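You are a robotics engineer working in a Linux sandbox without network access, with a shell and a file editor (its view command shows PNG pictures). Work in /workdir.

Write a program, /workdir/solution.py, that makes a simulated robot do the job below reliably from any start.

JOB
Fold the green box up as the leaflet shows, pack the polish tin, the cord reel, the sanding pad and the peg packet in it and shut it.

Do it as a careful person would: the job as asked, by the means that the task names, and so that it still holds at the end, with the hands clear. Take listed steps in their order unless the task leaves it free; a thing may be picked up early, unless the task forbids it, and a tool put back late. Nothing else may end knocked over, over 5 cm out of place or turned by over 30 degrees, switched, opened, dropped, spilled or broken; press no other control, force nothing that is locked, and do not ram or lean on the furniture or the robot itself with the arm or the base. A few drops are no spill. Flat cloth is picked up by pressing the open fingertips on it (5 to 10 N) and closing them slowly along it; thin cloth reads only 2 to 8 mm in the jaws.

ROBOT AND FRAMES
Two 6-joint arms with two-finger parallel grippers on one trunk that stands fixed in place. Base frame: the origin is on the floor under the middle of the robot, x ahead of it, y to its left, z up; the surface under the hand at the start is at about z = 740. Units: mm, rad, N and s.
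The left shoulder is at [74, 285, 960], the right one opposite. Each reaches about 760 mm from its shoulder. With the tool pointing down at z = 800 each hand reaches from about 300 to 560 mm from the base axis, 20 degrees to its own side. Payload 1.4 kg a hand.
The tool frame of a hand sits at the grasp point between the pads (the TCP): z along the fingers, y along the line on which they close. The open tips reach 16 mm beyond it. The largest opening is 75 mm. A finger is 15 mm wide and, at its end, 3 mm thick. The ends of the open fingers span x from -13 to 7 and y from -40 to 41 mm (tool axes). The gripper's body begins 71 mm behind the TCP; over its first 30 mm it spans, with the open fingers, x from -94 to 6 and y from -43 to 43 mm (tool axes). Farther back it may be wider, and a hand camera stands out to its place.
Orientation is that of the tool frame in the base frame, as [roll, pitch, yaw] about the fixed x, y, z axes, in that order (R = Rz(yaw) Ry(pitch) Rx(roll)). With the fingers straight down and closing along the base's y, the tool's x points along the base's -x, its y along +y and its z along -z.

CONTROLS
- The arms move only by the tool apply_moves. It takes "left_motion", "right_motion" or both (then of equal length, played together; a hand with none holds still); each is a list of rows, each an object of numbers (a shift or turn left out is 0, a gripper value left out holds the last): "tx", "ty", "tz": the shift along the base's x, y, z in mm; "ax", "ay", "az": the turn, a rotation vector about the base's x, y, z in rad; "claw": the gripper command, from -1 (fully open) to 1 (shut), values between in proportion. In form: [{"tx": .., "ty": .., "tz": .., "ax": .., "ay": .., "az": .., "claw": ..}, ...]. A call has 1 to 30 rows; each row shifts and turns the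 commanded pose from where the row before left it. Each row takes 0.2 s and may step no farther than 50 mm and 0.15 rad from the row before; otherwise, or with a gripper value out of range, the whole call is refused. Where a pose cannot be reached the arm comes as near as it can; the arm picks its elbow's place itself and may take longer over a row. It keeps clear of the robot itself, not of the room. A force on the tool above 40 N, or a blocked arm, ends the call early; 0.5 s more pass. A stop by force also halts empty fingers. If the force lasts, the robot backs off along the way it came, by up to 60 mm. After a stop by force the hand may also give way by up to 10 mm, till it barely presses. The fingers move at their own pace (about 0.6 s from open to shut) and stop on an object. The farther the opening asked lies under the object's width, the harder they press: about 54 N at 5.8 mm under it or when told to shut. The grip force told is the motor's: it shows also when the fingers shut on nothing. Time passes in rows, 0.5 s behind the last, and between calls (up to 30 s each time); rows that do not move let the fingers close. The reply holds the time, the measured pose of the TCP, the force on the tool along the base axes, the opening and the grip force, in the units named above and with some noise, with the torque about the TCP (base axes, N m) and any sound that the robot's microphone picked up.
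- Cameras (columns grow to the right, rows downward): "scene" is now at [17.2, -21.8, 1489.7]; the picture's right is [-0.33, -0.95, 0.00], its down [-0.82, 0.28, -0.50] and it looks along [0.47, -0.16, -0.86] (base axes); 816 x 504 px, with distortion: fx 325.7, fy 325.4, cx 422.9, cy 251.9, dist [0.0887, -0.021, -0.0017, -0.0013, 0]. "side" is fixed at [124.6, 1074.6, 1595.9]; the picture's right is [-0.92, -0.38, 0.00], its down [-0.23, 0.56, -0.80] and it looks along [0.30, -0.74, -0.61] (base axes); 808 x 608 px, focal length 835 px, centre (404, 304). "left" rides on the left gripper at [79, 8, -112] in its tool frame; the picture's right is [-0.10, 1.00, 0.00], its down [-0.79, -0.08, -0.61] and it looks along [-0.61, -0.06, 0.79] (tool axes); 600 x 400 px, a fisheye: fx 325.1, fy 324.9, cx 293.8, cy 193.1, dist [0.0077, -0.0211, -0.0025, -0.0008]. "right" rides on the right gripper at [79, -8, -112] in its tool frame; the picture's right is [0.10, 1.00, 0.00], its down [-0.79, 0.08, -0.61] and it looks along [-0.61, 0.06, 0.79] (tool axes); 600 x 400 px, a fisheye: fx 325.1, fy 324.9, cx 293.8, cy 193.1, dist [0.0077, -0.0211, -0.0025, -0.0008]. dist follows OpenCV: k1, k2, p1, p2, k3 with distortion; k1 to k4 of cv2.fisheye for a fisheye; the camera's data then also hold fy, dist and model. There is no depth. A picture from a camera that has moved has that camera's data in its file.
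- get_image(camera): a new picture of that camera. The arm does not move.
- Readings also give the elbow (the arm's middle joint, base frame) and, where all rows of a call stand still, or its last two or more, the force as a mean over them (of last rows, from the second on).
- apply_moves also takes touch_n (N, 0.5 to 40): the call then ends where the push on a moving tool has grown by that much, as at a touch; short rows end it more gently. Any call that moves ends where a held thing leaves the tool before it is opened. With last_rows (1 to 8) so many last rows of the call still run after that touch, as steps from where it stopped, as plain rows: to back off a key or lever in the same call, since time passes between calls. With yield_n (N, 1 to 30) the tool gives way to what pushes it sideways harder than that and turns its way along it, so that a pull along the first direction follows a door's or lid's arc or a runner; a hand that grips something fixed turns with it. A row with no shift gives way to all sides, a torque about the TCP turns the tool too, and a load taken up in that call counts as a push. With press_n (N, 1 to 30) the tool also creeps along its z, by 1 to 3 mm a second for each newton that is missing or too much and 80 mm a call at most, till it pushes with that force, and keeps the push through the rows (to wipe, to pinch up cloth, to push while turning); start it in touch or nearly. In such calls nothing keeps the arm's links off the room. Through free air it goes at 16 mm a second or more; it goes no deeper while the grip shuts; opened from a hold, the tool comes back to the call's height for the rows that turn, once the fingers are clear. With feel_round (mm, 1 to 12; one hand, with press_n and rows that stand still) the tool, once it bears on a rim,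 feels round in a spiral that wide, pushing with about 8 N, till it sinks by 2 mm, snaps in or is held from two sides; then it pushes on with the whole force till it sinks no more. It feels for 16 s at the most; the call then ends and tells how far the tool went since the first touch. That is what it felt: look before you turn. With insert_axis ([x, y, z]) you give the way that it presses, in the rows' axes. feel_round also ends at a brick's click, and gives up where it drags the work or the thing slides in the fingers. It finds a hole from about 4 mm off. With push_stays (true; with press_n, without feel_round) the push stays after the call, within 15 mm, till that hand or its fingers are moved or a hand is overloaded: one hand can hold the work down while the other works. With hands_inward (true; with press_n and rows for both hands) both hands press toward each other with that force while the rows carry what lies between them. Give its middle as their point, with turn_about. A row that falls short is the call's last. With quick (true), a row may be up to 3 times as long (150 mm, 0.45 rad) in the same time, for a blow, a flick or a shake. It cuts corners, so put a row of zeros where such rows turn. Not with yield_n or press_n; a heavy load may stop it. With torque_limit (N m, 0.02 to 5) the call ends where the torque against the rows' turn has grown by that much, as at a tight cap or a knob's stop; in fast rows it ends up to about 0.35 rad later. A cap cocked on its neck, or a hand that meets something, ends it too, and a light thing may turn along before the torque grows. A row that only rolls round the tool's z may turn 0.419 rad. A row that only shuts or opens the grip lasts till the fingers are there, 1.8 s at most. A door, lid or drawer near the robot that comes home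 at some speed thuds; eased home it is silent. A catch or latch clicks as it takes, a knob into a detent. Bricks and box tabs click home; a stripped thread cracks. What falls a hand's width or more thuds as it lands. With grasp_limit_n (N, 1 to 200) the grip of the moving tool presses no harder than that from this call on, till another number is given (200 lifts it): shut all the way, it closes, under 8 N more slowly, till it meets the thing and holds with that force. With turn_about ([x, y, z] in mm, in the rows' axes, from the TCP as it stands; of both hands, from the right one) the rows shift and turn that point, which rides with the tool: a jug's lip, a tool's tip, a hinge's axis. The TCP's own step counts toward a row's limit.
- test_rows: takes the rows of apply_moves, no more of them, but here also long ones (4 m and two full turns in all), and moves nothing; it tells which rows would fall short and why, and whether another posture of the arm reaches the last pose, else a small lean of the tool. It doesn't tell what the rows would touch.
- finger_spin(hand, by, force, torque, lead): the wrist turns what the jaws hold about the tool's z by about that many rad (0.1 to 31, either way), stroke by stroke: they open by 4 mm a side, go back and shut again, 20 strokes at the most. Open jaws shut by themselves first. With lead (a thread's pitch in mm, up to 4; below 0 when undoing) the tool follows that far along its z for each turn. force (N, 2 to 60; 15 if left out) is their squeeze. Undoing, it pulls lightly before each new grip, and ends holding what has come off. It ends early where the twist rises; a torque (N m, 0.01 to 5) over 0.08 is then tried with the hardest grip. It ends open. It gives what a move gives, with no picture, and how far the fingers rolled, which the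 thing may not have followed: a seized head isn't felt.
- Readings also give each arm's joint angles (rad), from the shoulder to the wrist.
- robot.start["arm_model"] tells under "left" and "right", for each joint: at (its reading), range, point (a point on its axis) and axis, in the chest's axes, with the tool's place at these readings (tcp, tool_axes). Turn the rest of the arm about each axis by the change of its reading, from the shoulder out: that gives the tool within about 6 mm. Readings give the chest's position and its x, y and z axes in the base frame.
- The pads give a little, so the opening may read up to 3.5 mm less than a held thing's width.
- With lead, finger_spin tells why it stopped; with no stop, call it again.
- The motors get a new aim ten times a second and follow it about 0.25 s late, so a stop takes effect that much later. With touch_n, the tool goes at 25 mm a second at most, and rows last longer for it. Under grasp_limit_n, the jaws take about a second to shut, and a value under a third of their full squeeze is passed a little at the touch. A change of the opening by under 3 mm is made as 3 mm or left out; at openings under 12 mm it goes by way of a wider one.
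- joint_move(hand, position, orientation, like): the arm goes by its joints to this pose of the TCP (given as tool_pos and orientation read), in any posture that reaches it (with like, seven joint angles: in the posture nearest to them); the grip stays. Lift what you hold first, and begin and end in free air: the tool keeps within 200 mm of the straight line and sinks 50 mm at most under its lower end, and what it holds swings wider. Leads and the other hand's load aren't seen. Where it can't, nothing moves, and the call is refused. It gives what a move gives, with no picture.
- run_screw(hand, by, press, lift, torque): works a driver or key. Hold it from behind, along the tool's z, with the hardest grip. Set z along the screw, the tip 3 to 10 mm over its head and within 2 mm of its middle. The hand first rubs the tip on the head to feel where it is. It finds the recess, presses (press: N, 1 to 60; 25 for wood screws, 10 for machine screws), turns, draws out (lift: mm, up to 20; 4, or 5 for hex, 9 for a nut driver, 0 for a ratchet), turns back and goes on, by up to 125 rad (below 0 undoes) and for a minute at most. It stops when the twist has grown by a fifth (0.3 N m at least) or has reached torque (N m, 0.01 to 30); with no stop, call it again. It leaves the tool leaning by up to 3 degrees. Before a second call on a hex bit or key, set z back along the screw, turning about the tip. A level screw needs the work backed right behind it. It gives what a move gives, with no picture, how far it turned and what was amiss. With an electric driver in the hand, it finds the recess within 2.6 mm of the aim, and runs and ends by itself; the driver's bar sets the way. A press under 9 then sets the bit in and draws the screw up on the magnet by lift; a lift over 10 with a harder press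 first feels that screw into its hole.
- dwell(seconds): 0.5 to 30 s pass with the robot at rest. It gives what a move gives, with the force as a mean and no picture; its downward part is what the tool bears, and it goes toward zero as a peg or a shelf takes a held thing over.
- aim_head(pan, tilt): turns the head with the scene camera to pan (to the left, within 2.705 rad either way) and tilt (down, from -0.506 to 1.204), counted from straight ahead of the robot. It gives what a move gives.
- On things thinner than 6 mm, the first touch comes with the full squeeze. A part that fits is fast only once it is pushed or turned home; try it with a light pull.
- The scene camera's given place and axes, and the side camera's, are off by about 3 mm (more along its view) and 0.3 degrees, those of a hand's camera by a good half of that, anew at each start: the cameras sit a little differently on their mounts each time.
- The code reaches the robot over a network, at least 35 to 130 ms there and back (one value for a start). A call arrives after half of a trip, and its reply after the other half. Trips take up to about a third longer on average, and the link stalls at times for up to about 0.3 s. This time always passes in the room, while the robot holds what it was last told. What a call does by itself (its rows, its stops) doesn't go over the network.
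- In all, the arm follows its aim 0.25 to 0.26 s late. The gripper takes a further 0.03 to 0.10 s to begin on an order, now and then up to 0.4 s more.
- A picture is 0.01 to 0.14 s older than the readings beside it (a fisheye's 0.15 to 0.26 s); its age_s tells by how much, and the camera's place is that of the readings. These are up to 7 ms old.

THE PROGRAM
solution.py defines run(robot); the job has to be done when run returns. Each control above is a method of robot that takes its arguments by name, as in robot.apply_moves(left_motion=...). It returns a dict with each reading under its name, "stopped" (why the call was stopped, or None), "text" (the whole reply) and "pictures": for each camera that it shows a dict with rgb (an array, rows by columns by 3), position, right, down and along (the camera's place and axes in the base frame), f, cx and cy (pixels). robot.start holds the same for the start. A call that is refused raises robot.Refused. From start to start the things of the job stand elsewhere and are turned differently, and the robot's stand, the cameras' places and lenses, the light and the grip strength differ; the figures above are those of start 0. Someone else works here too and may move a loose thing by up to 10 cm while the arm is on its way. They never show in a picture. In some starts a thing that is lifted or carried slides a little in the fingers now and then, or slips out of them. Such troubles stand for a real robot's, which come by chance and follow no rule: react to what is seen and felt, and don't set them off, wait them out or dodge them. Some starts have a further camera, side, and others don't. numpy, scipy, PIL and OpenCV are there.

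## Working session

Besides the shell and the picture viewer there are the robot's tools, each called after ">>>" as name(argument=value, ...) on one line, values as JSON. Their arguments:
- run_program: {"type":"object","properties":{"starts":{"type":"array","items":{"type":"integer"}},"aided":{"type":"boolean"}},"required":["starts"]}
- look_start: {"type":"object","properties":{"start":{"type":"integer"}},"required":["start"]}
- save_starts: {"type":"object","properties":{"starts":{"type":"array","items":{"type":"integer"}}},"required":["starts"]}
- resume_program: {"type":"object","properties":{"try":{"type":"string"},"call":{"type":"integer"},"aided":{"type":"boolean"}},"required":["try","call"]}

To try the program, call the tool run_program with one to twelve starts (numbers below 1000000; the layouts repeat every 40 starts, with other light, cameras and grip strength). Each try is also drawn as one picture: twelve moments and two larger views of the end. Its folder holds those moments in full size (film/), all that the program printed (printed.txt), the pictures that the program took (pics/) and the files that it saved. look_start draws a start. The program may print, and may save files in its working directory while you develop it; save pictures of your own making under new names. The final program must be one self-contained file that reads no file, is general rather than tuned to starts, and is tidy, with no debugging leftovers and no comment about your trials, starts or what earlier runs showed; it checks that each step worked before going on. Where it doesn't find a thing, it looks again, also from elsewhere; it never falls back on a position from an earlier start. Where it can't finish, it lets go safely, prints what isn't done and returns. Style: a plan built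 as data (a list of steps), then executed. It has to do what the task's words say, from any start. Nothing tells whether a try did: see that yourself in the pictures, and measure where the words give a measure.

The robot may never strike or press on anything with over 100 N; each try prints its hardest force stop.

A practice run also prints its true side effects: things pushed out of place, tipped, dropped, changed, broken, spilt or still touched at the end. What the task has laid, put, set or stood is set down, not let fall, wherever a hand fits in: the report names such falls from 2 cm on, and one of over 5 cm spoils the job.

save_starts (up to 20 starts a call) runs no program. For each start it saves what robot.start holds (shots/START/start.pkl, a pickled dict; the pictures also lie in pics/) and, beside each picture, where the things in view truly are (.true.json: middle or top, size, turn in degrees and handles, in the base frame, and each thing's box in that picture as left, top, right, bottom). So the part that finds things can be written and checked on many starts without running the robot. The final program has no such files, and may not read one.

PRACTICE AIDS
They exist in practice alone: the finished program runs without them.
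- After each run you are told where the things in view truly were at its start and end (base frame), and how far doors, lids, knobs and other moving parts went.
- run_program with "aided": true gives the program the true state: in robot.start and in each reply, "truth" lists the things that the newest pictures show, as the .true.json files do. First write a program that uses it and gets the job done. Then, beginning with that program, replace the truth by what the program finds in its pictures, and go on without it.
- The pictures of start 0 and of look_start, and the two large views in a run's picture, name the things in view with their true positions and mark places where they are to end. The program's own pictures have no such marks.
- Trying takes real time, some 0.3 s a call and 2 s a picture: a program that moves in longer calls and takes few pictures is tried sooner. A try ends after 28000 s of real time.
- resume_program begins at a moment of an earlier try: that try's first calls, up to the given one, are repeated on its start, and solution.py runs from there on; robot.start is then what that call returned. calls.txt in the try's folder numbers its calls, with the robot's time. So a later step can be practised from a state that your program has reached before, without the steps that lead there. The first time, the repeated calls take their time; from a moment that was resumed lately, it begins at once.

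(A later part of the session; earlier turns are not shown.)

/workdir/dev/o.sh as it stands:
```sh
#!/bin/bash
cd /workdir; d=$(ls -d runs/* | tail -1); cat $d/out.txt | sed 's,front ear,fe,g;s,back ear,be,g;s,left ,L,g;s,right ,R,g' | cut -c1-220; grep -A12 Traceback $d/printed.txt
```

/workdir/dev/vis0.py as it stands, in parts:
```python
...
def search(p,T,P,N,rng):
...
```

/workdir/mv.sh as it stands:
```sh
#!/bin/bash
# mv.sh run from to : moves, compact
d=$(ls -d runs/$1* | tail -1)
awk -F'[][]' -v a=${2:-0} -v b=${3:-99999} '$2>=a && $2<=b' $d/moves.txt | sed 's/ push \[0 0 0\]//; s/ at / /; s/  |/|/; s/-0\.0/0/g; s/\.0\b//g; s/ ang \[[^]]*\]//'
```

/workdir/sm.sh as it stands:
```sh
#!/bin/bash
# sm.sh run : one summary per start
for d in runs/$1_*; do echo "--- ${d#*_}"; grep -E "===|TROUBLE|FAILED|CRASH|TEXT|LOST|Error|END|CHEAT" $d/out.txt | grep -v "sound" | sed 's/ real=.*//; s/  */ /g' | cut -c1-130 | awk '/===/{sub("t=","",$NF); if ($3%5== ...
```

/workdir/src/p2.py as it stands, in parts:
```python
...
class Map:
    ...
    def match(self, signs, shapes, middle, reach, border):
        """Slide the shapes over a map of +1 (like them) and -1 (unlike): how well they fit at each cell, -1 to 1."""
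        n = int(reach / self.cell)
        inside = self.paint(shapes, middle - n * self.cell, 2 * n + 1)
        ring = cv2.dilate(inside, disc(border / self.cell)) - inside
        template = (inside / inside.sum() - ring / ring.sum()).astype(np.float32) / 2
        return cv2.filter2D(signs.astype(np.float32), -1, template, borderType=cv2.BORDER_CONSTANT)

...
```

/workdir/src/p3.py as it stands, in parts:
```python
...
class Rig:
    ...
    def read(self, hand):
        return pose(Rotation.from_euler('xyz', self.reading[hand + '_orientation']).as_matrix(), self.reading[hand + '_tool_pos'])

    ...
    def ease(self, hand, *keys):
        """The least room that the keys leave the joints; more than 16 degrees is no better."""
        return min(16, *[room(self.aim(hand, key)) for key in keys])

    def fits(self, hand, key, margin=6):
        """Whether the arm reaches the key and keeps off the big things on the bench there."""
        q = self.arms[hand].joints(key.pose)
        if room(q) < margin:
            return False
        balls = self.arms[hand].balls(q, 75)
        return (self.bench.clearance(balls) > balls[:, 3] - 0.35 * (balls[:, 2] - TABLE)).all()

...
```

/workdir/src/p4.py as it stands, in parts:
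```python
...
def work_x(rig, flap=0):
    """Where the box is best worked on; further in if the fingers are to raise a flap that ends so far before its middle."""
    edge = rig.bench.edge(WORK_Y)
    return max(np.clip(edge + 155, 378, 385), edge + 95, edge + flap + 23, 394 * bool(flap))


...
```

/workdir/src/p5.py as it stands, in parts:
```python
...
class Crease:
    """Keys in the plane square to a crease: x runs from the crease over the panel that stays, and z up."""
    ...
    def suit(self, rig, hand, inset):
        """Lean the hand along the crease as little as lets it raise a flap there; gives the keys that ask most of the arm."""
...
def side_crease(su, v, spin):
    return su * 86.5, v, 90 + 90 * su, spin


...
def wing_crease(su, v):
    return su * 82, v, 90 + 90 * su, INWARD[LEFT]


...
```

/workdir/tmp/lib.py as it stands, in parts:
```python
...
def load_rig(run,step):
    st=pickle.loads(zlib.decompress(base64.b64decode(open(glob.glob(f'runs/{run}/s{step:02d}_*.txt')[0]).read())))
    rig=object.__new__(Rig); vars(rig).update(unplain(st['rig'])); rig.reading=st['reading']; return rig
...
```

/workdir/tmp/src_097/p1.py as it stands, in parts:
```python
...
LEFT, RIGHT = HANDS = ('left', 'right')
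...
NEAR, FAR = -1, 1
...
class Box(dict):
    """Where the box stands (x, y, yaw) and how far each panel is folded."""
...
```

```bash
cd /workdir; cp -r src tmp/src_098; ./sm.sh 098 | cut -c1-150; grep -c pinch_up runs/098_*/out.txt | tr '\n' ' '
```

```text
--- start101
0@0 5@224 
  s6 [255] TROUBLE the flap has not come up 10@700 
  s14 [511] TEXT stopped in row 2 (right hand): the held thing left the tool 
  s14 [528] TEXT heard: click, click 15@1019 
  s15 [570] TROUBLE the flap has not come up 
  s15 [615] TROUBLE the flap has not come up 
  s15 [637] TROUBLE the flap has not come up 20@1446 
  s24 [855] TEXT stopped in row 11 (right hand): the held thing left the tool 25@1674 
  s25 [873] END t=1691 
--- start104
0@0 
  s2 [78] TEXT right hand out of reach: row 6 (row 6: the arm would meet the robot's body; short by 5.0 mm and 0.0 rad) 
  s2 [79] TEXT right hand out of reach: row 1 (row 1: the arm would meet the robot's body; short by 3.0 mm and 0.0 rad) 5@284 10@605 
  s14 [468] TEXT heard: click, click 15@920 20@1173 25@1382 
  s25 [710] END t=1400 
--- start108
0@0 5@269 
  s6 [271] TROUBLE the flap has not come up 
  s6 [324] TEXT stopped in row 3 (left hand): the force on the tool passed its limit at 40 N (the readings are from after the stop) 
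  s6 [325] TROUBLE the flap has not come up 
  s6 [360] TROUBLE the flap has not come up 
  s6 [405] TROUBLE the flap has not come up 
  s6 [439] TROUBLE the flap has not come up 
  s6 [439] FAILED raise the other side the flap has not come up 
--- start110
0@0 
  s3 [101] TEXT stopped in row 9 (left hand): the force on the tool passed its limit at 40 N (the readings are from after the stop) 5@241 10@555 
  s14 [452] TEXT stopped in row 2 (right hand): the held thing left the tool 
  s14 [456] TEXT stopped in row 3 (right hand): the held thing left the tool 
  s14 [472] TEXT heard: click, click 15@869 
  s15 [535] TROUBLE the flap has not come up 
  s15 [567] TROUBLE the flap has not come up 
  s15 [589] TROUBLE the flap has not come up 20@1292 25@1502 
  s25 [811] END t=1519 
--- start117
0@0 5@232 10@546 
  s14 [457] TEXT heard: click, click 15@853 
  s15 [503] TROUBLE the flap has not come up 
  s15 [525] TROUBLE the flap has not come up 
  s15 [537] TEXT stopped in row 2 (left hand): the force on the tool passed its limit at 40 N (the readings are from after the stop) 
  s17 [593] TROUBLE the flap has not come up 
  s17 [629] TROUBLE the flap has not come up 20@1233 25@1438 
  s25 [784] END t=1456 
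--- start80
0@0 5@220 
  s6 [253] TROUBLE the flap has not come up 10@663 
  s14 [508] TEXT stopped in row 3 (right hand): the held thing left the tool 
  s14 [523] TEXT heard: click, click 15@998 
  s15 [549] TEXT stopped in row 2 (left hand): the force on the tool passed its limit at 40 N (the readings are from after the stop) 
  s15 [552] TEXT stopped in row 2 (left hand): the force on the tool passed its limit at 40 N (the readings are from after the stop) 
  s15 [566] TEXT stopped in row 2 (left hand): the force on the tool passed its limit at 40 N (the readings are from after the stop) 
  s15 [580] TEXT stopped in row 1 (left hand): the force on the tool passed its limit at 40 N (the readings are from after the stop) 
  s15 [591] TROUBLE the flap has not come up 
  s15 [606] TEXT stopped in row 2 (left hand): the force on the tool passed its limit at 40 N (the readings are from after the stop) 20@1345 25@1554 
  s25 [830] END t=1571 
--- start84
0@0 
  s3 [104] TEXT stopped in row 9 (left hand): the force on the tool passed its limit at 40 N (the readings are from after the stop) 
  s3 [107] TEXT stopped in row 5 (left hand): the force on the tool passed its limit at 40 N (the readings are from after the stop) 5@235 
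  s6 [214] TEXT stopped in row 1 (left hand): the arm was blocked (hand on something outside) 
  s6 [215] TEXT stopped in row 5 (left hand): the force on the tool passed its limit at 40 N (the readings are from after the stop) 
  s6 [216] TEXT stopped in row 7 (left hand): the force on the tool passed its limit at 40 N (the readings are from after the stop) 
  s6 [216] TROUBLE stopped in row 7 (left hand): the force on the tool passed its limit a 
  s6 [218] TEXT stopped in row 4 (left hand): the force on the tool passed its limit at 40 N (the readings are from after the stop) 10@642 
  s14 [485] TEXT stopped in row 1 (right hand): the held thing left the tool 
  s14 [507] TEXT heard: click, click 15@980 20@1319 
  s20 [711] TROUBLE the cord reel is not in the fingers 
  s24 [806] TEXT stopped in row 6 (right hand): the held thing left the tool 
  s24 [822] TROUBLE the lid is not shut 
  s24 [868] TROUBLE the tuck will not go in 
  s24 [915] TROUBLE the tuck will not go in 
  s24 [916] TEXT left hand out of reach: row 5 (row 5: joint 5 at its end (1 is at the shoulder); short by 8.0 mm and 0.0 rad) 
  s24 [962] TROUBLE the tuck will not go in 
  s24 [1009] TROUBLE the tuck will not go in 
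  s24 [1009] FAILED shut the lid the tuck will not go in 
--- start86
0@0 5@241 10@520 
  s14 [457] TEXT stopped in row 3 (right hand): the held thing left the tool 
  s14 [461] TEXT stopped in row 1 (right hand): the held thing left the tool 
  s14 [474] TEXT heard: click, click 15@836 
  s15 [522] TEXT stopped in row 2 (left hand): the force on the tool passed its limit at 40 N (the readings are from after the stop) 
  s15 [537] TROUBLE the flap has not come up 
  s15 [559] TROUBLE the flap has not come up 
  s17 [620] TROUBLE the flap has not come up 
  s17 [642] TROUBLE the flap has not come up 20@1212 25@1418 
  s25 [797] END t=1436 
--- start88
0@0 5@178 10@459 
  s14 [396] TEXT stopped in row 3 (right hand): the held thing left the tool 
  s14 [414] TEXT heard: click, click 15@780 
  s15 [436] TEXT stopped in row 3 (left hand): the force on the tool passed its limit at 40 N (the readings are from after the stop) 
  s15 [448] TEXT stopped in row 2 (left hand): the force on the tool passed its limit at 40 N (the readings are from after the stop) 
  s15 [462] TEXT stopped in row 2 (left hand): the force on the tool passed its limit at 40 N (the readings are from after the stop) 
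  s15 [465] TEXT stopped in row 2 (left hand): the force on the tool passed its limit at 40 N (the readings are from after the stop) 
  s15 [468] TEXT stopped in row 2 (left hand): the force on the tool passed its limit at 40 N (the readings are from after the stop) 
  s15 [480] TROUBLE the flap has not come up 
  s15 [514] TROUBLE the flap has not come up 
  s15 [535] TROUBLE the flap has not come up 
  s17 [598] TROUBLE the flap has not come up 
  s17 [634] TROUBLE the flap has not come up 20@1251 
  s24 [781] TEXT stopped in row 6 (right hand): the held thing left the tool 
  s24 [797] TROUBLE the lid is not shut 
  s24 [843] TROUBLE the tuck will not go in 
  s24 [890] TROUBLE the tuck will not go in 
  s24 [937] TROUBLE the tuck will not go in 
  s24 [984] TROUBLE the tuck will not go in 
  s24 [984] FAILED shut the lid the tuck will not go in 
--- start91
0@0 
  s3 [120] TROUBLE the flap has not come up 5@322 10@583 
  s14 [466] TEXT stopped in row 2 (right hand): the held thing left the tool 
  s14 [467] TEXT stopped in row 4 (right hand): the held thing left the tool 
  s14 [489] TEXT heard: click, click 15@949 
  s15 [530] TEXT stopped in row 2 (left hand): the force on the tool passed its limit at 40 N (the readings are from after the stop) 
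  s15 [531] TROUBLE the flap has not come up 20@1240 
  s20 [666] TROUBLE the cord reel is not in the fingers 25@1480 
  s25 [771] END t=1498 
--- start93
0@0 5@240 10@548 
  s14 [457] TEXT stopped in row 3 (right hand): the held thing left the tool 
  s14 [461] TEXT stopped in row 3 (right hand): the held thing left the tool 
  s14 [477] TEXT heard: click, click 15@893 
  s15 [511] TEXT stopped in row 1 (left hand): the force on the tool passed its limit at 40 N (the readings are from after the stop) 
  s15 [526] TROUBLE the flap has not come up 
  s15 [553] TEXT stopped in row 2 (left hand): the force on the tool passed its limit at 40 N (the readings are from after the stop) 
  s17 [623] TROUBLE the flap has not come up 
  s17 [659] TROUBLE the flap has not come up 20@1316 25@1528 
  s25 [813] END t=1546 
--- start96
0@0 5@215 10@560 
  s14 [450] TEXT stopped in row 3 (right hand): the held thing left the tool 
  s14 [464] TEXT heard: click, click 15@868 
  s15 [507] TROUBLE the flap has not come up 20@1196 25@1399 
  s25 [754] END t=1416 
runs/098_start101/out.txt:9 runs/098_start104/out.txt:6 runs/098_start108/out.txt:6 runs/098_start110/out.txt:8 runs/098_start117/out.txt:9 runs/098_start80/out.txt:8 runs/098_start84/out.txt:7 runs/098_start86/out.txt:8 runs/098_start88/out.txt:9 runs/098_start91/out.txt:8 runs/098_start93/out.txt:8 runs/098_start96/out.txt:7 
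```

```bash
cd /workdir && for s in 84 88; do sed -n '/=== 24/,$p' runs/098_start$s/out.txt | sed 's/FW=[^ ]* //; s/WT=[^ ]* //; s/IW=[^ ]* //; s/[nf][fb]e=[^ ]* //g' | cut -c1-130| head -22; done; ./mv.sh 098_start84 796 818 | cut -c1-130;  ./mv.sh 098_start88 772 793 | cut -c1-130
```

```text
[781] === 24 shut the lid t=1467 real=2912
[783]   raise_lid
[793]   track lr at 396,14,0 err -4.3,0.3,0.2 BW=-0(+23) sh=0.79
[802]   track r at 396,13,0 err -4.6,1.0,0.5 BW=91 lid=68 sh=0.71
[806]   TEXT stopped in row 6 (right hand): the held thing left the tool
[822]   track lr at 394,19,0 err -4.5,1.1,-0.8 BW=50 lid=52 tuc=72(+14) sh=0.70
[822]   TROUBLE the lid is not shut
[827]   track  at 394,19,0 err -4.3,0.7,-0.8 tuc=72(+15) sh=0.85
[832]   track lr at 394,19,0 err -4.8,0.1,-0.9 tuc=72(+12) sh=0.71
[843]   track r at 394,20,-1 err -3.6,1.6,0.7 BW=90 lid=82 tuc=63 fw=99(+5) sh=0.79
[847]   track r at 394,20,-1 err -3.6,0.8,0.6 fw=99(+7) sh=0.85
[851]   track r at 394,20,-1 err -3.4,0.6,0.5 fw=99(+9) sh=0.83
[855]   track r at 394,20,-1 err -3.4,0.4,0.5 fw=99(+11) sh=0.82
[859]   track r at 394,20,-1 err -3.3,0.0,0.5 fw=99(+13) sh=0.82
[863]   track r at 394,20,-1 err -3.2,0.1,0.4 fw=99(+14) sh=0.82
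[867]   track r at 394,20,-1 err -3.3,0.1,0.5 fw=99(+16) sh=0.80
[868]   TROUBLE the tuck will not go in
[874]   track  at 394,18,-1 err -4.0,2.9,0.4 BW=53(+32) lid=54(+40) fw=99(+17) sh=0.68
[879]   track lr at 394,18,-1 err -4.0,0.4,-0.0 lid=54(-5) tuc=62(+25) fw=99(+17) sh=0.64
[890]   track r at 395,21,-1 err -3.8,0.6,0.4 BW=91 lid=82 tuc=60 fw=99(+18) sh=0.81
[894]   track r at 395,20,-1 err -3.9,1.1,0.2 fw=99(+20) sh=0.83
[898]   track r at 395,20,-1 err -3.7,0.8,0.3 fw=99(+22) sh=0.83
[756] === 24 shut the lid t=1364 real=2736
[758]   raise_lid
[768]   track lr at 376,2,4 err 5.2,-0.4,-0.3 BW=0(+22) sh=0.82
[777]   track r at 377,1,3 err 4.6,1.1,0.7 BW=91 lid=67 sh=0.79
[781]   TEXT stopped in row 6 (right hand): the held thing left the tool
[797]   track lr at 372,10,3 err 4.6,-1.9,-0.8 BW=50 lid=53 tuc=66(+16) sh=0.65
[797]   TROUBLE the lid is not shut
[802]   track  at 372,10,3 err 4.6,-2.1,-0.6 tuc=67(+16) sh=0.85
[807]   track lr at 372,10,3 err 4.4,-2.2,-0.7 tuc=67(+16) sh=0.70
[818]   track r at 372,10,2 err 4.8,-0.0,0.5 BW=91 lid=83 tuc=60 fw=100(+5) sh=0.85
[822]   track r at 372,9,2 err 5.2,0.7,0.7 fw=100(+7) sh=0.84
[826]   track r at 373,9,2 err 4.3,-0.3,0.5 fw=100(+9) sh=0.85
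[830]   track r at 373,9,2 err 4.5,-0.7,0.5 fw=100(+12) sh=0.85
[834]   track r at 373,9,2 err 4.6,-0.8,0.4 fw=100(+14) sh=0.86
[838]   track r at 373,8,2 err 4.7,0.1,0.4 fw=100(+17) sh=0.86
[842]   track r at 373,8,2 err 4.6,0.2,0.4 fw=100(+19) sh=0.86
[843]   TROUBLE the tuck will not go in
[849]   track  at 373,7,2 err 4.6,-0.6,0.2 BW=53(+36) lid=55(+36) tuc=59(+5) fw=100(+20) sh=0.60
[854]   track lr at 373,7,2 err 4.3,-1.5,0.1 lid=55(-5) tuc=59(-38) fw=100(+20) sh=0.63
[865]   track r at 373,8,2 err 5.1,0.2,0.4 BW=90 lid=83 tuc=60(-4) fw=100(+21) sh=0.85
[869]   track r at 373,7,2 err 4.9,0.6,0.3 fw=100(+24) sh=0.85
[873]   track r at 373,7,2 err 5.0,0.2,0.4 fw=100(+26) sh=0.85
[796] L 22 [0 81 194] miss [0.9 1.2 0.9] F [3 1 0] lag 0 1 o 0 
[797] L 12 [0 85 104] miss [2.4 3.6 -1] push [0 -1 0] F [-2 1 1] lag 0 2 o 59.8 
[798] L 15 [0 90 32] miss [0.9 1.2 3.7] push [0 -1 -2] F [1 0 2] lag 1 3 o 68 
[799] R 5 [0 -138 70] miss [2.5 -1 3.6] F [3 -1 -2] lag 0 4 o 29.6 
[800] R 4 [0 -129 135] miss [1.8 1.5 3.2] F [0 -1 -1] lag 0 4 o 29.6 
[803] R 3 [0 -104 115] miss [-0.6 0.3 -3.3] F [-1 1 3] lag 0 3 o 29.6 
[804] R 13 [0 -72 70] miss [3.5 -6.2 0.4] push [0 5 -1] F [-2 -3 4] lag 1 4 o 29.9 
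[805] R 11 [0 -74 56] miss [3.6 -3.7 7.6] push [0 2 -4] F [-4 0 5] lag 0 7 o 16.3 
[806] R 6 [0 -104 100] miss [2.9 -1 6.7] F [0 1 -3] lag 0 7 o 15.6 STOP
[807] L 3 [1 91 32] miss [2.8 -0.5 5.1] push [0 -1 -2] F [2 1 -2] lag 0 1 o 68 
[808] R 3 [0 -104 100] miss [1 0.2 3] F [0 0 -1] lag 0 3 o 15.6 
[809] R 9 [0 -83 100] miss [1.8 17.6 -1] F [3 -1 1] lag 2 17 o 21.1 
[810] R 4 [0 -83 92] miss [1.2 15.5 -2.7] F [0 -2 1] lag 2 15 o 21.1 
[811] R 4 [1 -69 92] miss [3 24.4 -1.1] F [-3 -5 1] lag 3 23 o 21.1 
[812] R 9 [1 -69 58] miss [3.8 27.7 6.1] push [0 0 -5] F [3 -4 4] lag 3 22 o 20.7 
[813] R 8 [1 -69 51] miss [3.9 28.2 1.5] push [0 0 -12] F [2 -4 13] lag 4 35 o 20.7 
[815] R 8 [0 -83 120] miss [2.8 2.8 4.1] F [-1 0 -1] lag 0 6 o 21.4 
[816] L 5 [2 141 102] miss [1.2 0.7 4.4] F [-1 0 -2] lag 0 5 o 68 
[817] L 4 [2 141 110] miss [0.2 -0.5 4] F [1 1 0] lag 0 4 o 68 
[818] L 15 [-37 390 130] miss [-0.9 -0.6 0.6] F [1 0 0] lag 0 1 o 74.1 
[772] L 12 [0 85 104] miss [0.9 2.5 -2.6] push [0 -1 0] F [-4 0 2] lag 0 1 o 59.7 
[773] L 15 [0 90 32] miss [0.2 2.2 0.2] push [0 -1 -2] F [4 0 0] lag 0 5 o 68 
[774] R 5 [0 -138 70] miss [1.4 -0.5 4.3] F [-1 0 -1] lag 0 4 o 30 
[775] R 4 [0 -128 135] miss [0.2 1.1 4.3] F [0 0 0] lag 0 4 o 30 
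[778] R 3 [0 -103 117] miss [-1.4 -0.5 -0.5] F [0 0 1] lag 0 1 o 30 
[779] R 13 [0 -73 70] miss [1.4 -5 -2] push [0 5 -1] F [0 -4 1] lag 1 6 o 30.4 
[780] R 11 [0 -75 56] miss [1.1 -3.2 5.6] push [0 2 -4] F [0 1 4] lag 1 8 o 16.8 
[781] R 6 [0 -104 100] miss [2.7 -2.9 9] F [1 1 -1] lag 3 10 o 15.8 STOP
[782] L 3 [0 90 32] miss [1 0.1 2.2] push [0 -1 -2] F [0 -1 1] lag 0 3 o 68 
[783] R 3 [0 -104 100] miss [1.4 -0.7 2.6] F [0 0 -1] lag 0 3 o 15.8 
[784] R 9 [0 -83 100] miss [0.2 16.5 -1.5] F [-2 -3 1] lag 2 16 o 21.4 
[785] R 4 [0 -83 92] miss [-0.9 12.7 -3.1] F [0 -1 1] lag 2 13 o 21.4 
[786] R 4 [-1 -72 92] miss [-0.4 20.4 -1.2] F [-1 -5 0] lag 2 20 o 21.4 
[787] R 9 [-1 -72 58] miss [2 24 7.4] push [0 0 -5] F [2 -4 4] lag 2 20 o 21.4 
[788] R 8 [-1 -72 51] miss [2.2 23.9 1.6] push [0 0 -12] F [2 -3 14] lag 3 33 o 21.1 
[790] R 8 [0 -83 120] miss [0.1 3.1 2.7] F [-1 0 -1] lag 0 4 o 21.4 
[791] L 5 [1 140 102] miss [1.2 0 3.5] F [0 0 0] lag 0 4 o 68 
[792] L 4 [1 140 110] miss [1.7 -0.2 3.2] F [1 0 0] lag 0 4 o 68 
[793] L 15 [-15 392 130] miss [-0.4 1.8 -0.4] F [-1 0 -1] lag 0 2 o 73.9 
```

```bash
cd /workdir && for s in 104 96 80 86 91 93 101 110 117; do n=$(sed -n '/=== 24/,$p' runs/098_start$s/out.txt | grep "track r " | tail -1 | cut -d']' -f1 | tr -d '['); echo "-- $s $(sed -n '/=== 24/,$p' runs/098_start$s/out.txt | grep "track r " | tail -1| sed 's/FW=[^ ]* //; s/WT=[^ ]* //; s/IW=[^ ]* //; s/[nf][fb]e=[^ ]* //g' | cut -c1-100)"; ./mv.sh 098_start$s $((n+2)) $((n+3)) | cut -c1-110; done
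```

```text
-- 104 [691]   track r at 380,10,1 err -6.9,-3.4,-0.3 BW=91 lid=64 sh=0.66
[693] R 13 [0 -72 70] miss [2.3 -7.4 -4] push [0 5 -1] F [-1 -1 2] lag 0 2 o 30.4 
[694] R 11 [0 -74 56] miss [3.8 -2.8 4.8] push [0 2 -4] F [0 1 2] lag 1 8 o 15.5 
-- 96 [735]   track r at 381,12,0 err -2.7,0.9,0.4 BW=91 lid=67 sh=0.80
[737] R 13 [0 -72 70] miss [1.9 -5.4 -1.7] push [0 5 -1] F [-1 -2 2] lag 0 5 o 30 
[738] R 11 [0 -74 56] miss [2.3 -2.1 4.6] push [0 2 -4] F [0 0 3] lag 1 9 o 14.3 
-- 80 [810]   track r at 398,14,4 err 0.3,3.9,-0.2 BW=90 lid=64 sh=0.77
[812] R 13 [0 -72 70] miss [1 -7.8 -5.4] push [0 5 -1] F [0 -2 2] lag 0 6 o 30.6 
[813] R 11 [0 -74 56] miss [2.8 -3 6.5] push [0 2 -4] F [1 -1 2] lag 0 8 o 15.2 
-- 86 [778]   track r at 381,2,2 err 5.4,5.1,-0.1 BW=91 lid=65(-6) sh=0.67
[780] R 13 [0 -72 70] miss [1.6 -4.6 -5.4] push [0 5 -1] F [-1 -1 2] lag 0 7 o 30.2 
[781] R 11 [0 -74 56] miss [1.5 -4.1 1.6] push [0 2 -4] F [1 -1 3] lag 1 12 o 15.8 
-- 91 [752]   track r at 389,18,1 err 0.1,0.1,0.1 BW=91 lid=67 sh=0.75
[754] R 13 [0 -72 70] miss [1.2 -7.2 -3] push [0 5 -1] F [-1 -2 1] lag 0 4 o 30.4 
[755] R 11 [0 -74 56] miss [2 -4.2 4] push [0 2 -4] F [4 -1 2] lag 1 10 o 13.7 
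-- 93 [794]   track r at 378,-9,3 err 6.3,2.3,0.4 BW=91 lid=68(-6) sh=0.64
[796] R 13 [0 -72 70] miss [-0.1 -2 -3.2] push [0 5 -1] F [0 -2 1] lag 1 9 o 30 
[797] R 11 [0 -74 56] miss [-0.1 -0.7 3.4] push [0 2 -4] F [3 -2 0] lag 1 10 o 14.4 
-- 101 [852]   track r at 389,4,0 err -1.6,1.9,-0.3 lid=63 fw=93(+5) sh=0.77
[854] R 13 [0 -72 70] miss [2 -6.7 -4.1] push [0 5 -1] F [-1 -3 2] lag 0 4 o 30.1 
[855] R 11 [0 -74 56] miss [3.2 -3.5 5.5] push [0 2 -4] F [-1 -1 2] lag 1 8 o 15.1 STOP
-- 110 [792]   track r at 403,10,1 err -1.5,1.6,0.1 BW=90 lid=67(-4) sh=0.64
[794] R 13 [0 -72 70] miss [2.6 -4 -3.1] push [0 5 -1] F [-1 -3 2] lag 1 6 o 30 
[795] R 11 [0 -74 56] miss [3.8 -0.3 5.8] push [0 2 -4] F [1 -3 4] lag 0 8 o 16.8 
-- 117 [764]   track r at 384,-3,2 err -2.8,3.9,0.0 BW=90 lid=66 tuc=54(-6) sh=0.71
[766] R 13 [0 -73 70] miss [-1.1 -2.8 -6.1] push [0 5 -1] F [-1 -3 3] lag 1 9 o 29.9 
[767] R 11 [0 -74 56] miss [0.2 2 3.6] push [0 2 -4] F [-2 0 3] lag 0 10 o 14.8 
```

```bash
cd /workdir && cat > tmp/pin.py <<'E'
import sys,re
def show(run,steps):
    out=open(f'runs/{run}/out.txt').read().split('\n'); mv=[l for l in open(f'runs/{run}/moves.txt').read().split('\n') if l]
    cur=None; marks=[]
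    for l in out:
        m=re.match(r'\[(\d+)\] (.*)',l)
        if not m: continue
        n,t=int(m[1]),m[2]
        if t.startswith('==='): cur=int(t.split()[1])
        marks.append((n,cur,t))
    for i,(n,cur,t) in enumerate(marks):
        if 'pinch_up' in t and cur in steps:
            j=next(k for k in range(i+1,len(marks)) if 'track' in marks[k][2] or 'TROUBLE' in marks[k][2]); end=marks[j][0]
            s=''
            for l in mv:
                k=int(l[1:l.index(']')])
                if n<k<=end:
                    o=float(re.search(r' o ([\d.-]+)',l)[1]); rows=int(l.split()[2])
                    s+=(f'{o:.0f}' + ('!' if 'STOP' in l else '')+' ') if 'push' in l else '|' if not s.endswith('|') else ''
            tr=next(m[2] for m in marks[j:] if 'track' in m[2]) if any('track' in m[2] for m in marks[j:]) else ''
            print(run[9:],cur,s,'BAD' if 'TROUBLE' in marks[j][2] else 'ok',' '.join(re.findall(r'at \S+|(?:nw|fw|tuc|ns|fs)=\d+',tr)))
for run in sys.argv[2:]: show(run,eval(sys.argv[1]))
E
python3 tmp/pin.py "(15,)" $(ls runs | grep 098_) | cut -c1-220; python3 tmp/pin.py "(17,)" 098_start{117,86,88,93} | cut -c1-220;  python3 tmp/pin.py "(6,)" 098_start108 | cut -c1-250
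```

```text
101 15 72 71 72 72 72 67 67 67 67 67 67 67 72 72 72 72 72 57 46 28 10 0 72  BAD at 390,8,2
101 15 72 72 71 72 72 69 69 69 69 68 69 68 72 72 72 72 72 67 62 54 26 25 24 24 24 24 72  BAD at 400,12,-2 nw=52
101 15 72 72 72 72 72 49 30 28 27 27 27 27 72  BAD at 399,13,-3 nw=55
104 15 74 74 72 72 72 60 58 55 51 35 20 3 2 2 2 40 75  ok at 400,19,1 nw=65
110 15 72 72 72 72 72 68 68 68 68 68 68 68 70 70 72 72 72 70 70 70 70 70 70 70 70 70 72 72 72 72 72 47 28 12 0 72  BAD at 444,11,2 nw=4
110 15 72 72 71 72 72 64 63 62 58 52 42 26 25 24 24 72  BAD at 455,8,-2 nw=50
110 15 72 72 72 72 72 42 26 26 26 26 26 26 72  BAD at 452,10,-3 nw=52
117 15 72 72 72 72 72 64 64 62 60 56 47 32 26 26 26 26 72  BAD at 398,9,-2 nw=50
117 15 72 71 72 72 72 46 28 26 26 26 26 26 72  BAD at 397,10,-3
117 15 72 72 68! 72 71 46 27 19 3 2 3 2 40 75  ok at 395,15,-2 nw=64
80 15 72 72 72 72 72 69! 72 72 69! 72 71 63 62 62 62 62 62 62 62 62 72 72 69! 72 72 62 62 62 62 62 62 62 62 62 72 72 69! 72 72 62 60 59 57 56 43 26 0 72  BAD at 393,6,2
80 15 72 72 72 72 72 69! 72 72 71 72 71 64 61 58 53 43 23 2 2 2 2 40 75  ok at 388,11,2 nw=65
84 15 72 71 72 72 72 66 65 64 63 62 60 56 53 44 28 24 3 2 2 2 39 75  ok at 444,14,1 nw=64
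86 15 72 72 72 72 72 69 69 69 69 69 69 69 72 72 72 72 72 69! 72 72 72 72 72 60 47 28 28 28 28 27 27 27 72  BAD at 383,9,-1 nw=52
86 15 74 71 71 72 72 54 34 26 26 26 26 26 72  BAD at 382,10,-2
88 15 72 72 67! 72 72 63 63 63 63 63 63 63 72 71 68! 71 71 65 65 65 65 65 65 65 65 65 70 70 65! 72 72 69! 72 72 69! 72 72 66 66 66 67 67 67 67 67 67 72  BAD at 381,10,3
88 15 72 72 71 72 72 63 63 62 60 56 49 31 26 26 26 26 72  BAD at 390,11,-2 nw=50
88 15 72 72 72 72 72 57 36 27 27 27 27 27 73  BAD at 388,12,-3 nw=54
91 15 74 74 71 72 72 69 69 69 69 69 69 69 72 71 71 72 71 49 29 11 0! 72  BAD at 394,13,0
91 15 72 71 72 73 73 64 64 62 60 56 51 42 24 13 3 2 2 2 40 75  ok at 396,15,0 nw=65
93 15 72 72 71 72 71 68! 71 71 72 73 72 62 45 29 28 28 28 27 26 26 72  BAD at 395,10,-1 nw=52
93 15 72 72 71 71 71 54 31 29 28 28 28 28 72 72 71 72 72 69! 72 71 71 72 72 48 24 20 3 2 3 2 40 75  ok at 395,16,-1 nw=65
96 15 72 72 72 72 72 69 68 68 68 68 68 68 71 70 71 72 71 46 12 0 72  BAD at 391,11,1 nw=3
96 15 72 71 71 72 72 63 61 58 52 43 27 22 2 2 2 2 40 75  ok at 400,13,0 nw=65
117 17 72 72 72 72 72 64 63 60 56 47 27 24 24 24 72  BAD at 390,6,0 tuc=49
117 17 72 72 72 72 72 51 32 30 30 30 30 30 72 71 71 72 72 50 28 28 27 27 26 26 25 25 72  BAD at 383,-1,1 tuc=54
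86 17 74 74 71 72 72 64 63 60 52 36 25 25 25 25 72  BAD at 379,1,0 tuc=50
86 17 72 72 72 72 72 56 38 28 28 28 28 28 72  BAD at 377,0,0 tuc=53
88 17 75 74 72 72 72 64 63 60 57 47 30 25 25 24 24 72  BAD at 376,4,1 tuc=50
88 17 72 72 72 72 72 57 32 31 31 31 31 31 72 71 72 72 72 37 27 27 27 27 27 27 27 26 72  BAD at 372,1,2 tuc=55
93 17 72 71 71 72 72 64 63 60 54 41 25 25 24 24 73  BAD at 378,0,1 tuc=50
93 17 73 72 72 72 72 59 42 32 32 31 31 31 72 72 72 72 72 42 29 29 28 28 27 27 27 26 72  BAD at 374,-6,3 tuc=55
108 6 75 74 75 75 74 70 69 68 66 66 65 65 75 74 74 74 74 63 61 59 56 54 50 45 16 0 74  BAD at 444,142,-1 ns=65
108 6 75 74 75 75 74 68 68 68 66 66 66 66 73 74 75 75 75 65 61 57 51 45 34 14 0! 74  BAD at 447,141,1 ns=65
108 6 74 74 75 75 74 70 70 68 67 67 66 66 75 75 75 75 74 68 64 58 53 45 8 0 75  BAD at 449,142,1 ns=64
108 6 75 74 74 75 74 71 71 70 68 68 67 67 73 74 74 75 74 67 63 59 53 48 34 75 74 74 74 74 68 64 60 54 48 32 0 75  BAD at 451,144,1 ns=64
108 6 75 74 74 75 75 69 69 69 66 66 66 66 73 74 74 75 75 66 55 50 46 20 0 74  BAD 
```

```bash
cd /workdir && cat > tmp/t2.py <<'E'
exec(open('tmp/lib.py').read())
rig=load_rig('098_start108',6); print(rig.bench.line, work_x(rig))
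for x in (390,405,420,435,450):
    row=[]
    for y in (10,80,140,200):
        rig.box=Box(x=x,y=y,yaw=0); best=[]
        for v,spin in product((40,0,-40),(-90,90)):
            c=Crease(rig.box,*side_crease(FAR,v,spin)); keys=c.suit(rig,LEFT,20); best.append((0.3*c.pitch-rig.ease(LEFT,*keys),c.pitch,round(rig.ease(LEFT,*keys)),v,spin,all(rig.fits(LEFT,k,0) for k in keys)))
        row.append(min(best)[1:])
    c=Crease(Box(x=x,y=10),*wing_crease(FAR,230)); keys=c.suit(rig,LEFT,24)
    print(x,row,'wing',c.pitch,round(rig.ease(LEFT,*keys)))
E
python3 tmp/t2.py; grep -h "edge (" runs/09[38]_*/out.txt | cut -c1-60 | sed 's/np.float64//g' | awk '{print $3}' | tr '\n' ' '; for s in 110 84; do python3 tmp/pin.py "(3,6,16)" 098_start$s; done | cut -c1-200
```

```text
(np.float64(352.0), np.float64(1.3877787807814457e-17)) 447.0
390 [(16, 16, 40, -90, True), (5, 16, 40, -90, True), (5, 16, 0, -90, True), (5, 16, -40, -90, True)] wing 5 16
405 [(16, 15, 40, -90, True), (10, 16, 40, -90, True), (5, 16, 40, -90, True), (5, 16, -40, -90, True)] wing 5 16
420 [(22, 16, 40, -90, True), (16, 16, 40, -90, True), (10, 16, 40, -90, True), (5, 16, 40, -90, True)] wing 5 16
435 [(28, 16, 40, -90, True), (22, 16, 40, -90, True), (16, 15, 40, -90, True), (5, 13, 40, -90, True)] wing 5 15
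450 [(5, 0, -40, -90, False), (28, 16, 40, -90, True), (28, 16, 0, -90, True), (28, 15, -40, -90, True)] wing 5 11
((304.0), ((192.0), ((304.0), ((204.0), ((192.0), ((248.0), ((200.0), ((300.0), ((204.0), ((304.0), ((356.0), ((204.0), ((200.0), ((192.0), ((352.0), ((304.0), ((252.0), ((252.0), ((296.0), ((196.0), ((200.0), ((248.0), ((256.0), ((196.0), 110 3 75 74 75 75 75 72 72 72 72 72 72 72 75 75! 75 75 69 69 69 69 69 69 69 69 69 75 75 74 75 75 70 69 67 63 56 45 28 2 2 2 2 40 75  ok at 470,209,6 ns=64
110 6 73 74 75 75 75 69 69 69 68 68 66 66 74 74 75 75 75 62 62 59 56 51 46 33 13 2 2 2 2 40 75  ok at 399,10,2 fs=65
110 16 72 72 72 72 72 66 66 66 65 64 64 64 72 72 72 72 72 60 58 52 43 20 2 2 2 2 40 75  ok at 402,10,1 fw=66
84 3 75 75 74 75 75 70 70 70 70 70 69 68 75 75! 75 75 65! 75 75 74 75 74 68 59 53 47 33 11 3 2 2 2 40 75  ok at 443,103,23 ns=64
84 6 75 75 74 74 74 72 72 73! 73! 73!  BAD at 398,15,1
84 6 75 74 75 75 75 71 71 71 70 69 69 69 75 74 74 75 74 63 58 51 42 28 2 2 2 2 40 75  ok at 397,85,0 fs=65
84 16 72 71 72 72 72 60 60 56 51 44 20 13 3 2 2 2 40 75  ok at 394,11,2 fw=65
```

```bash
cd /workdir && ./mv.sh 098_start84 209 222 | cut -c1-130; sed -n '/=== 20/,/=== 21/p' runs/098_start84/out.txt | cut -c1-110;  sed -n '/=== 20/,/=== 21/p' runs/098_start91/out.txt | cut -c1-110; ./mv.sh 098_start84 707 711 | cut -c1-130; ./mv.sh 098_start91 662 666 | cut -c1-130
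```

```text
[209] L 22 [66 40 3] miss [0.2 -0.8 -2.8] push [0 0 -6] F [2 -1 7] lag 1 36 o 74.5 
[210] L 11 [66 40 45] miss [2.1 2.3 2.3] F [-7 4 0] lag 0 4 o 74.5 
[211] L 10 [66 40 3] miss [-1.5 1.2 2.8] push [0 0 -19] F [1 -3 21] lag 2 76 o 74.5 
[212] L 5 [66 40 3] miss [-1.1 3.5 3.3] push [-3 0 -19] F [5 -1 20] lag 0 89 o 72.1 
[213] L 4 [66 40 3] miss [-26 23.6 -14.4] push [-2 0 -19] F [2 -1 26] lag 3 124 o 71.7 
[214] L 8 [66 40 45] miss [-39.8 32.5 9] F [-3 3 5] lag 12 52 o 72.8 STOP
[215] L 11 [66 40 45] miss [-11 8.2 31.3] F [2 -1 -3] lag 12 33 o 73.1 STOP
[216] L 9 [66 40 45] miss [-3.1 3.7 37.4] F [-2 1 0] lag 10 37 o 73.1 STOP
[217] L 7 [68 29 75] miss [-18.4 12.9 21.7] F [-9 8 -3] lag 14 47 o 73.1 
[218] R 5 [-126 -429 165] miss [0 0 0] F [0 0 0] lag 0 0 o 75.1 STOP
[219] R 5 [-126 -429 165] miss [0 0 0] F [0 0 0] lag 0 0 o 75.1 
[220] L 5 [68 29 110] miss [-12.8 8.2 50] F [-7 5 -7] lag 13 38 o 73.1 
[221] L 14 [-111 410 170] miss [-0.8 -9 -13] F [2 1 2] lag 2 16 o 73.1 
[222] R 1 [-126 -430 170] miss [1.4 -1.5 1] F [-2 3 0] lag 0 2 o 75.1 
[700] === 20 pack the cord reel t=1319 real=2667
[703]   track  at 394,12,0 err -4.5,-0.3,-0.3 WT=92(+11) nfe=90(-8) ffe=90(-8) sh=0.94
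[708]   spot cord reel right [440.0 -420.0 0.0] err [0.0 0.0 0.0]
[708]   carry cord reel 72
[711]   TROUBLE the cord reel is not in the fingers
[717]   track  at 394,12,0 err -4.5,-0.4,-0.3 WT=92(+12) nfe=90(-8) ffe=90(-7) sh=0.95
[718]   track  at 394,12,0 err -4.5,-0.3,-0.3 WT=92(+12) nfe=90(-8) ffe=90(-7) sh=0.94
[723]   spot cord reel right [380.0 -416.0 0.0] err [-1.0 -1.0 0.0]
[723]   carry cord reel 72
[730]   track  at 394,12,0 err -4.4,-1.2,-0.3 WT=92(+13) nfe=90(-8) ffe=90(-7) sh=0.94
[731] === 21 pack the sanding pad t=1370 real=2748
[655] === 20 pack the cord reel t=1240 real=2491
[658]   track  at 388,19,0 err 0.1,-1.4,0.3 WT=92(+8) nfe=90(-8) ffe=90(-8) sh=0.95
[663]   spot cord reel right [518.0 -378.0 0.0] err [1.0 0.0 0.0]
[663]   carry cord reel 72
[666]   TROUBLE the cord reel is not in the fingers
[672]   track  at 388,19,0 err 0.2,-1.6,0.3 WT=92(+9) nfe=90(-8) ffe=90(-8) sh=0.94
[673]   track  at 388,19,0 err 0.2,-1.5,0.4 WT=92(+10) nfe=90(-7) ffe=90(-8) sh=0.95
[678]   spot cord reel right [598.0 -362.0 0.0] err [2.0 0.0 0.0]
[678]   carry cord reel 72
[685]   track  at 388,19,0 err 0.2,-1.9,0.4 WT=92(+11) nfe=90(-7) ffe=90(-7) sh=0.95
[686] === 21 pack the sanding pad t=1296 real=2584
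[709] R 7 [53 -431 7] miss [-4.2 1.7 -3.4] F [2 -1 0] lag 0 6 o 75.1 
[710] R 3 [49 -430 7] miss [-6.5 3.2 -2.4] F [1 0 2] lag 0 7 o 75.1 
[711] R 6 [49 -430 7] miss [-5.4 3.3 -2.1] F [2 -1 0] lag 0 7 o 0 
[664] R 7 [128 -396 7] miss [-0.6 -1.9 0.8] F [3 -1 -1] lag 0 2 o 74.9 
[665] R 3 [127 -398 7] miss [-0.8 -4 1.7] F [-1 0 1] lag 0 4 o 74.9 
[666] R 6 [127 -398 7] miss [-1 -3.3 2.1] F [1 0 0] lag 0 4 o 0 
```

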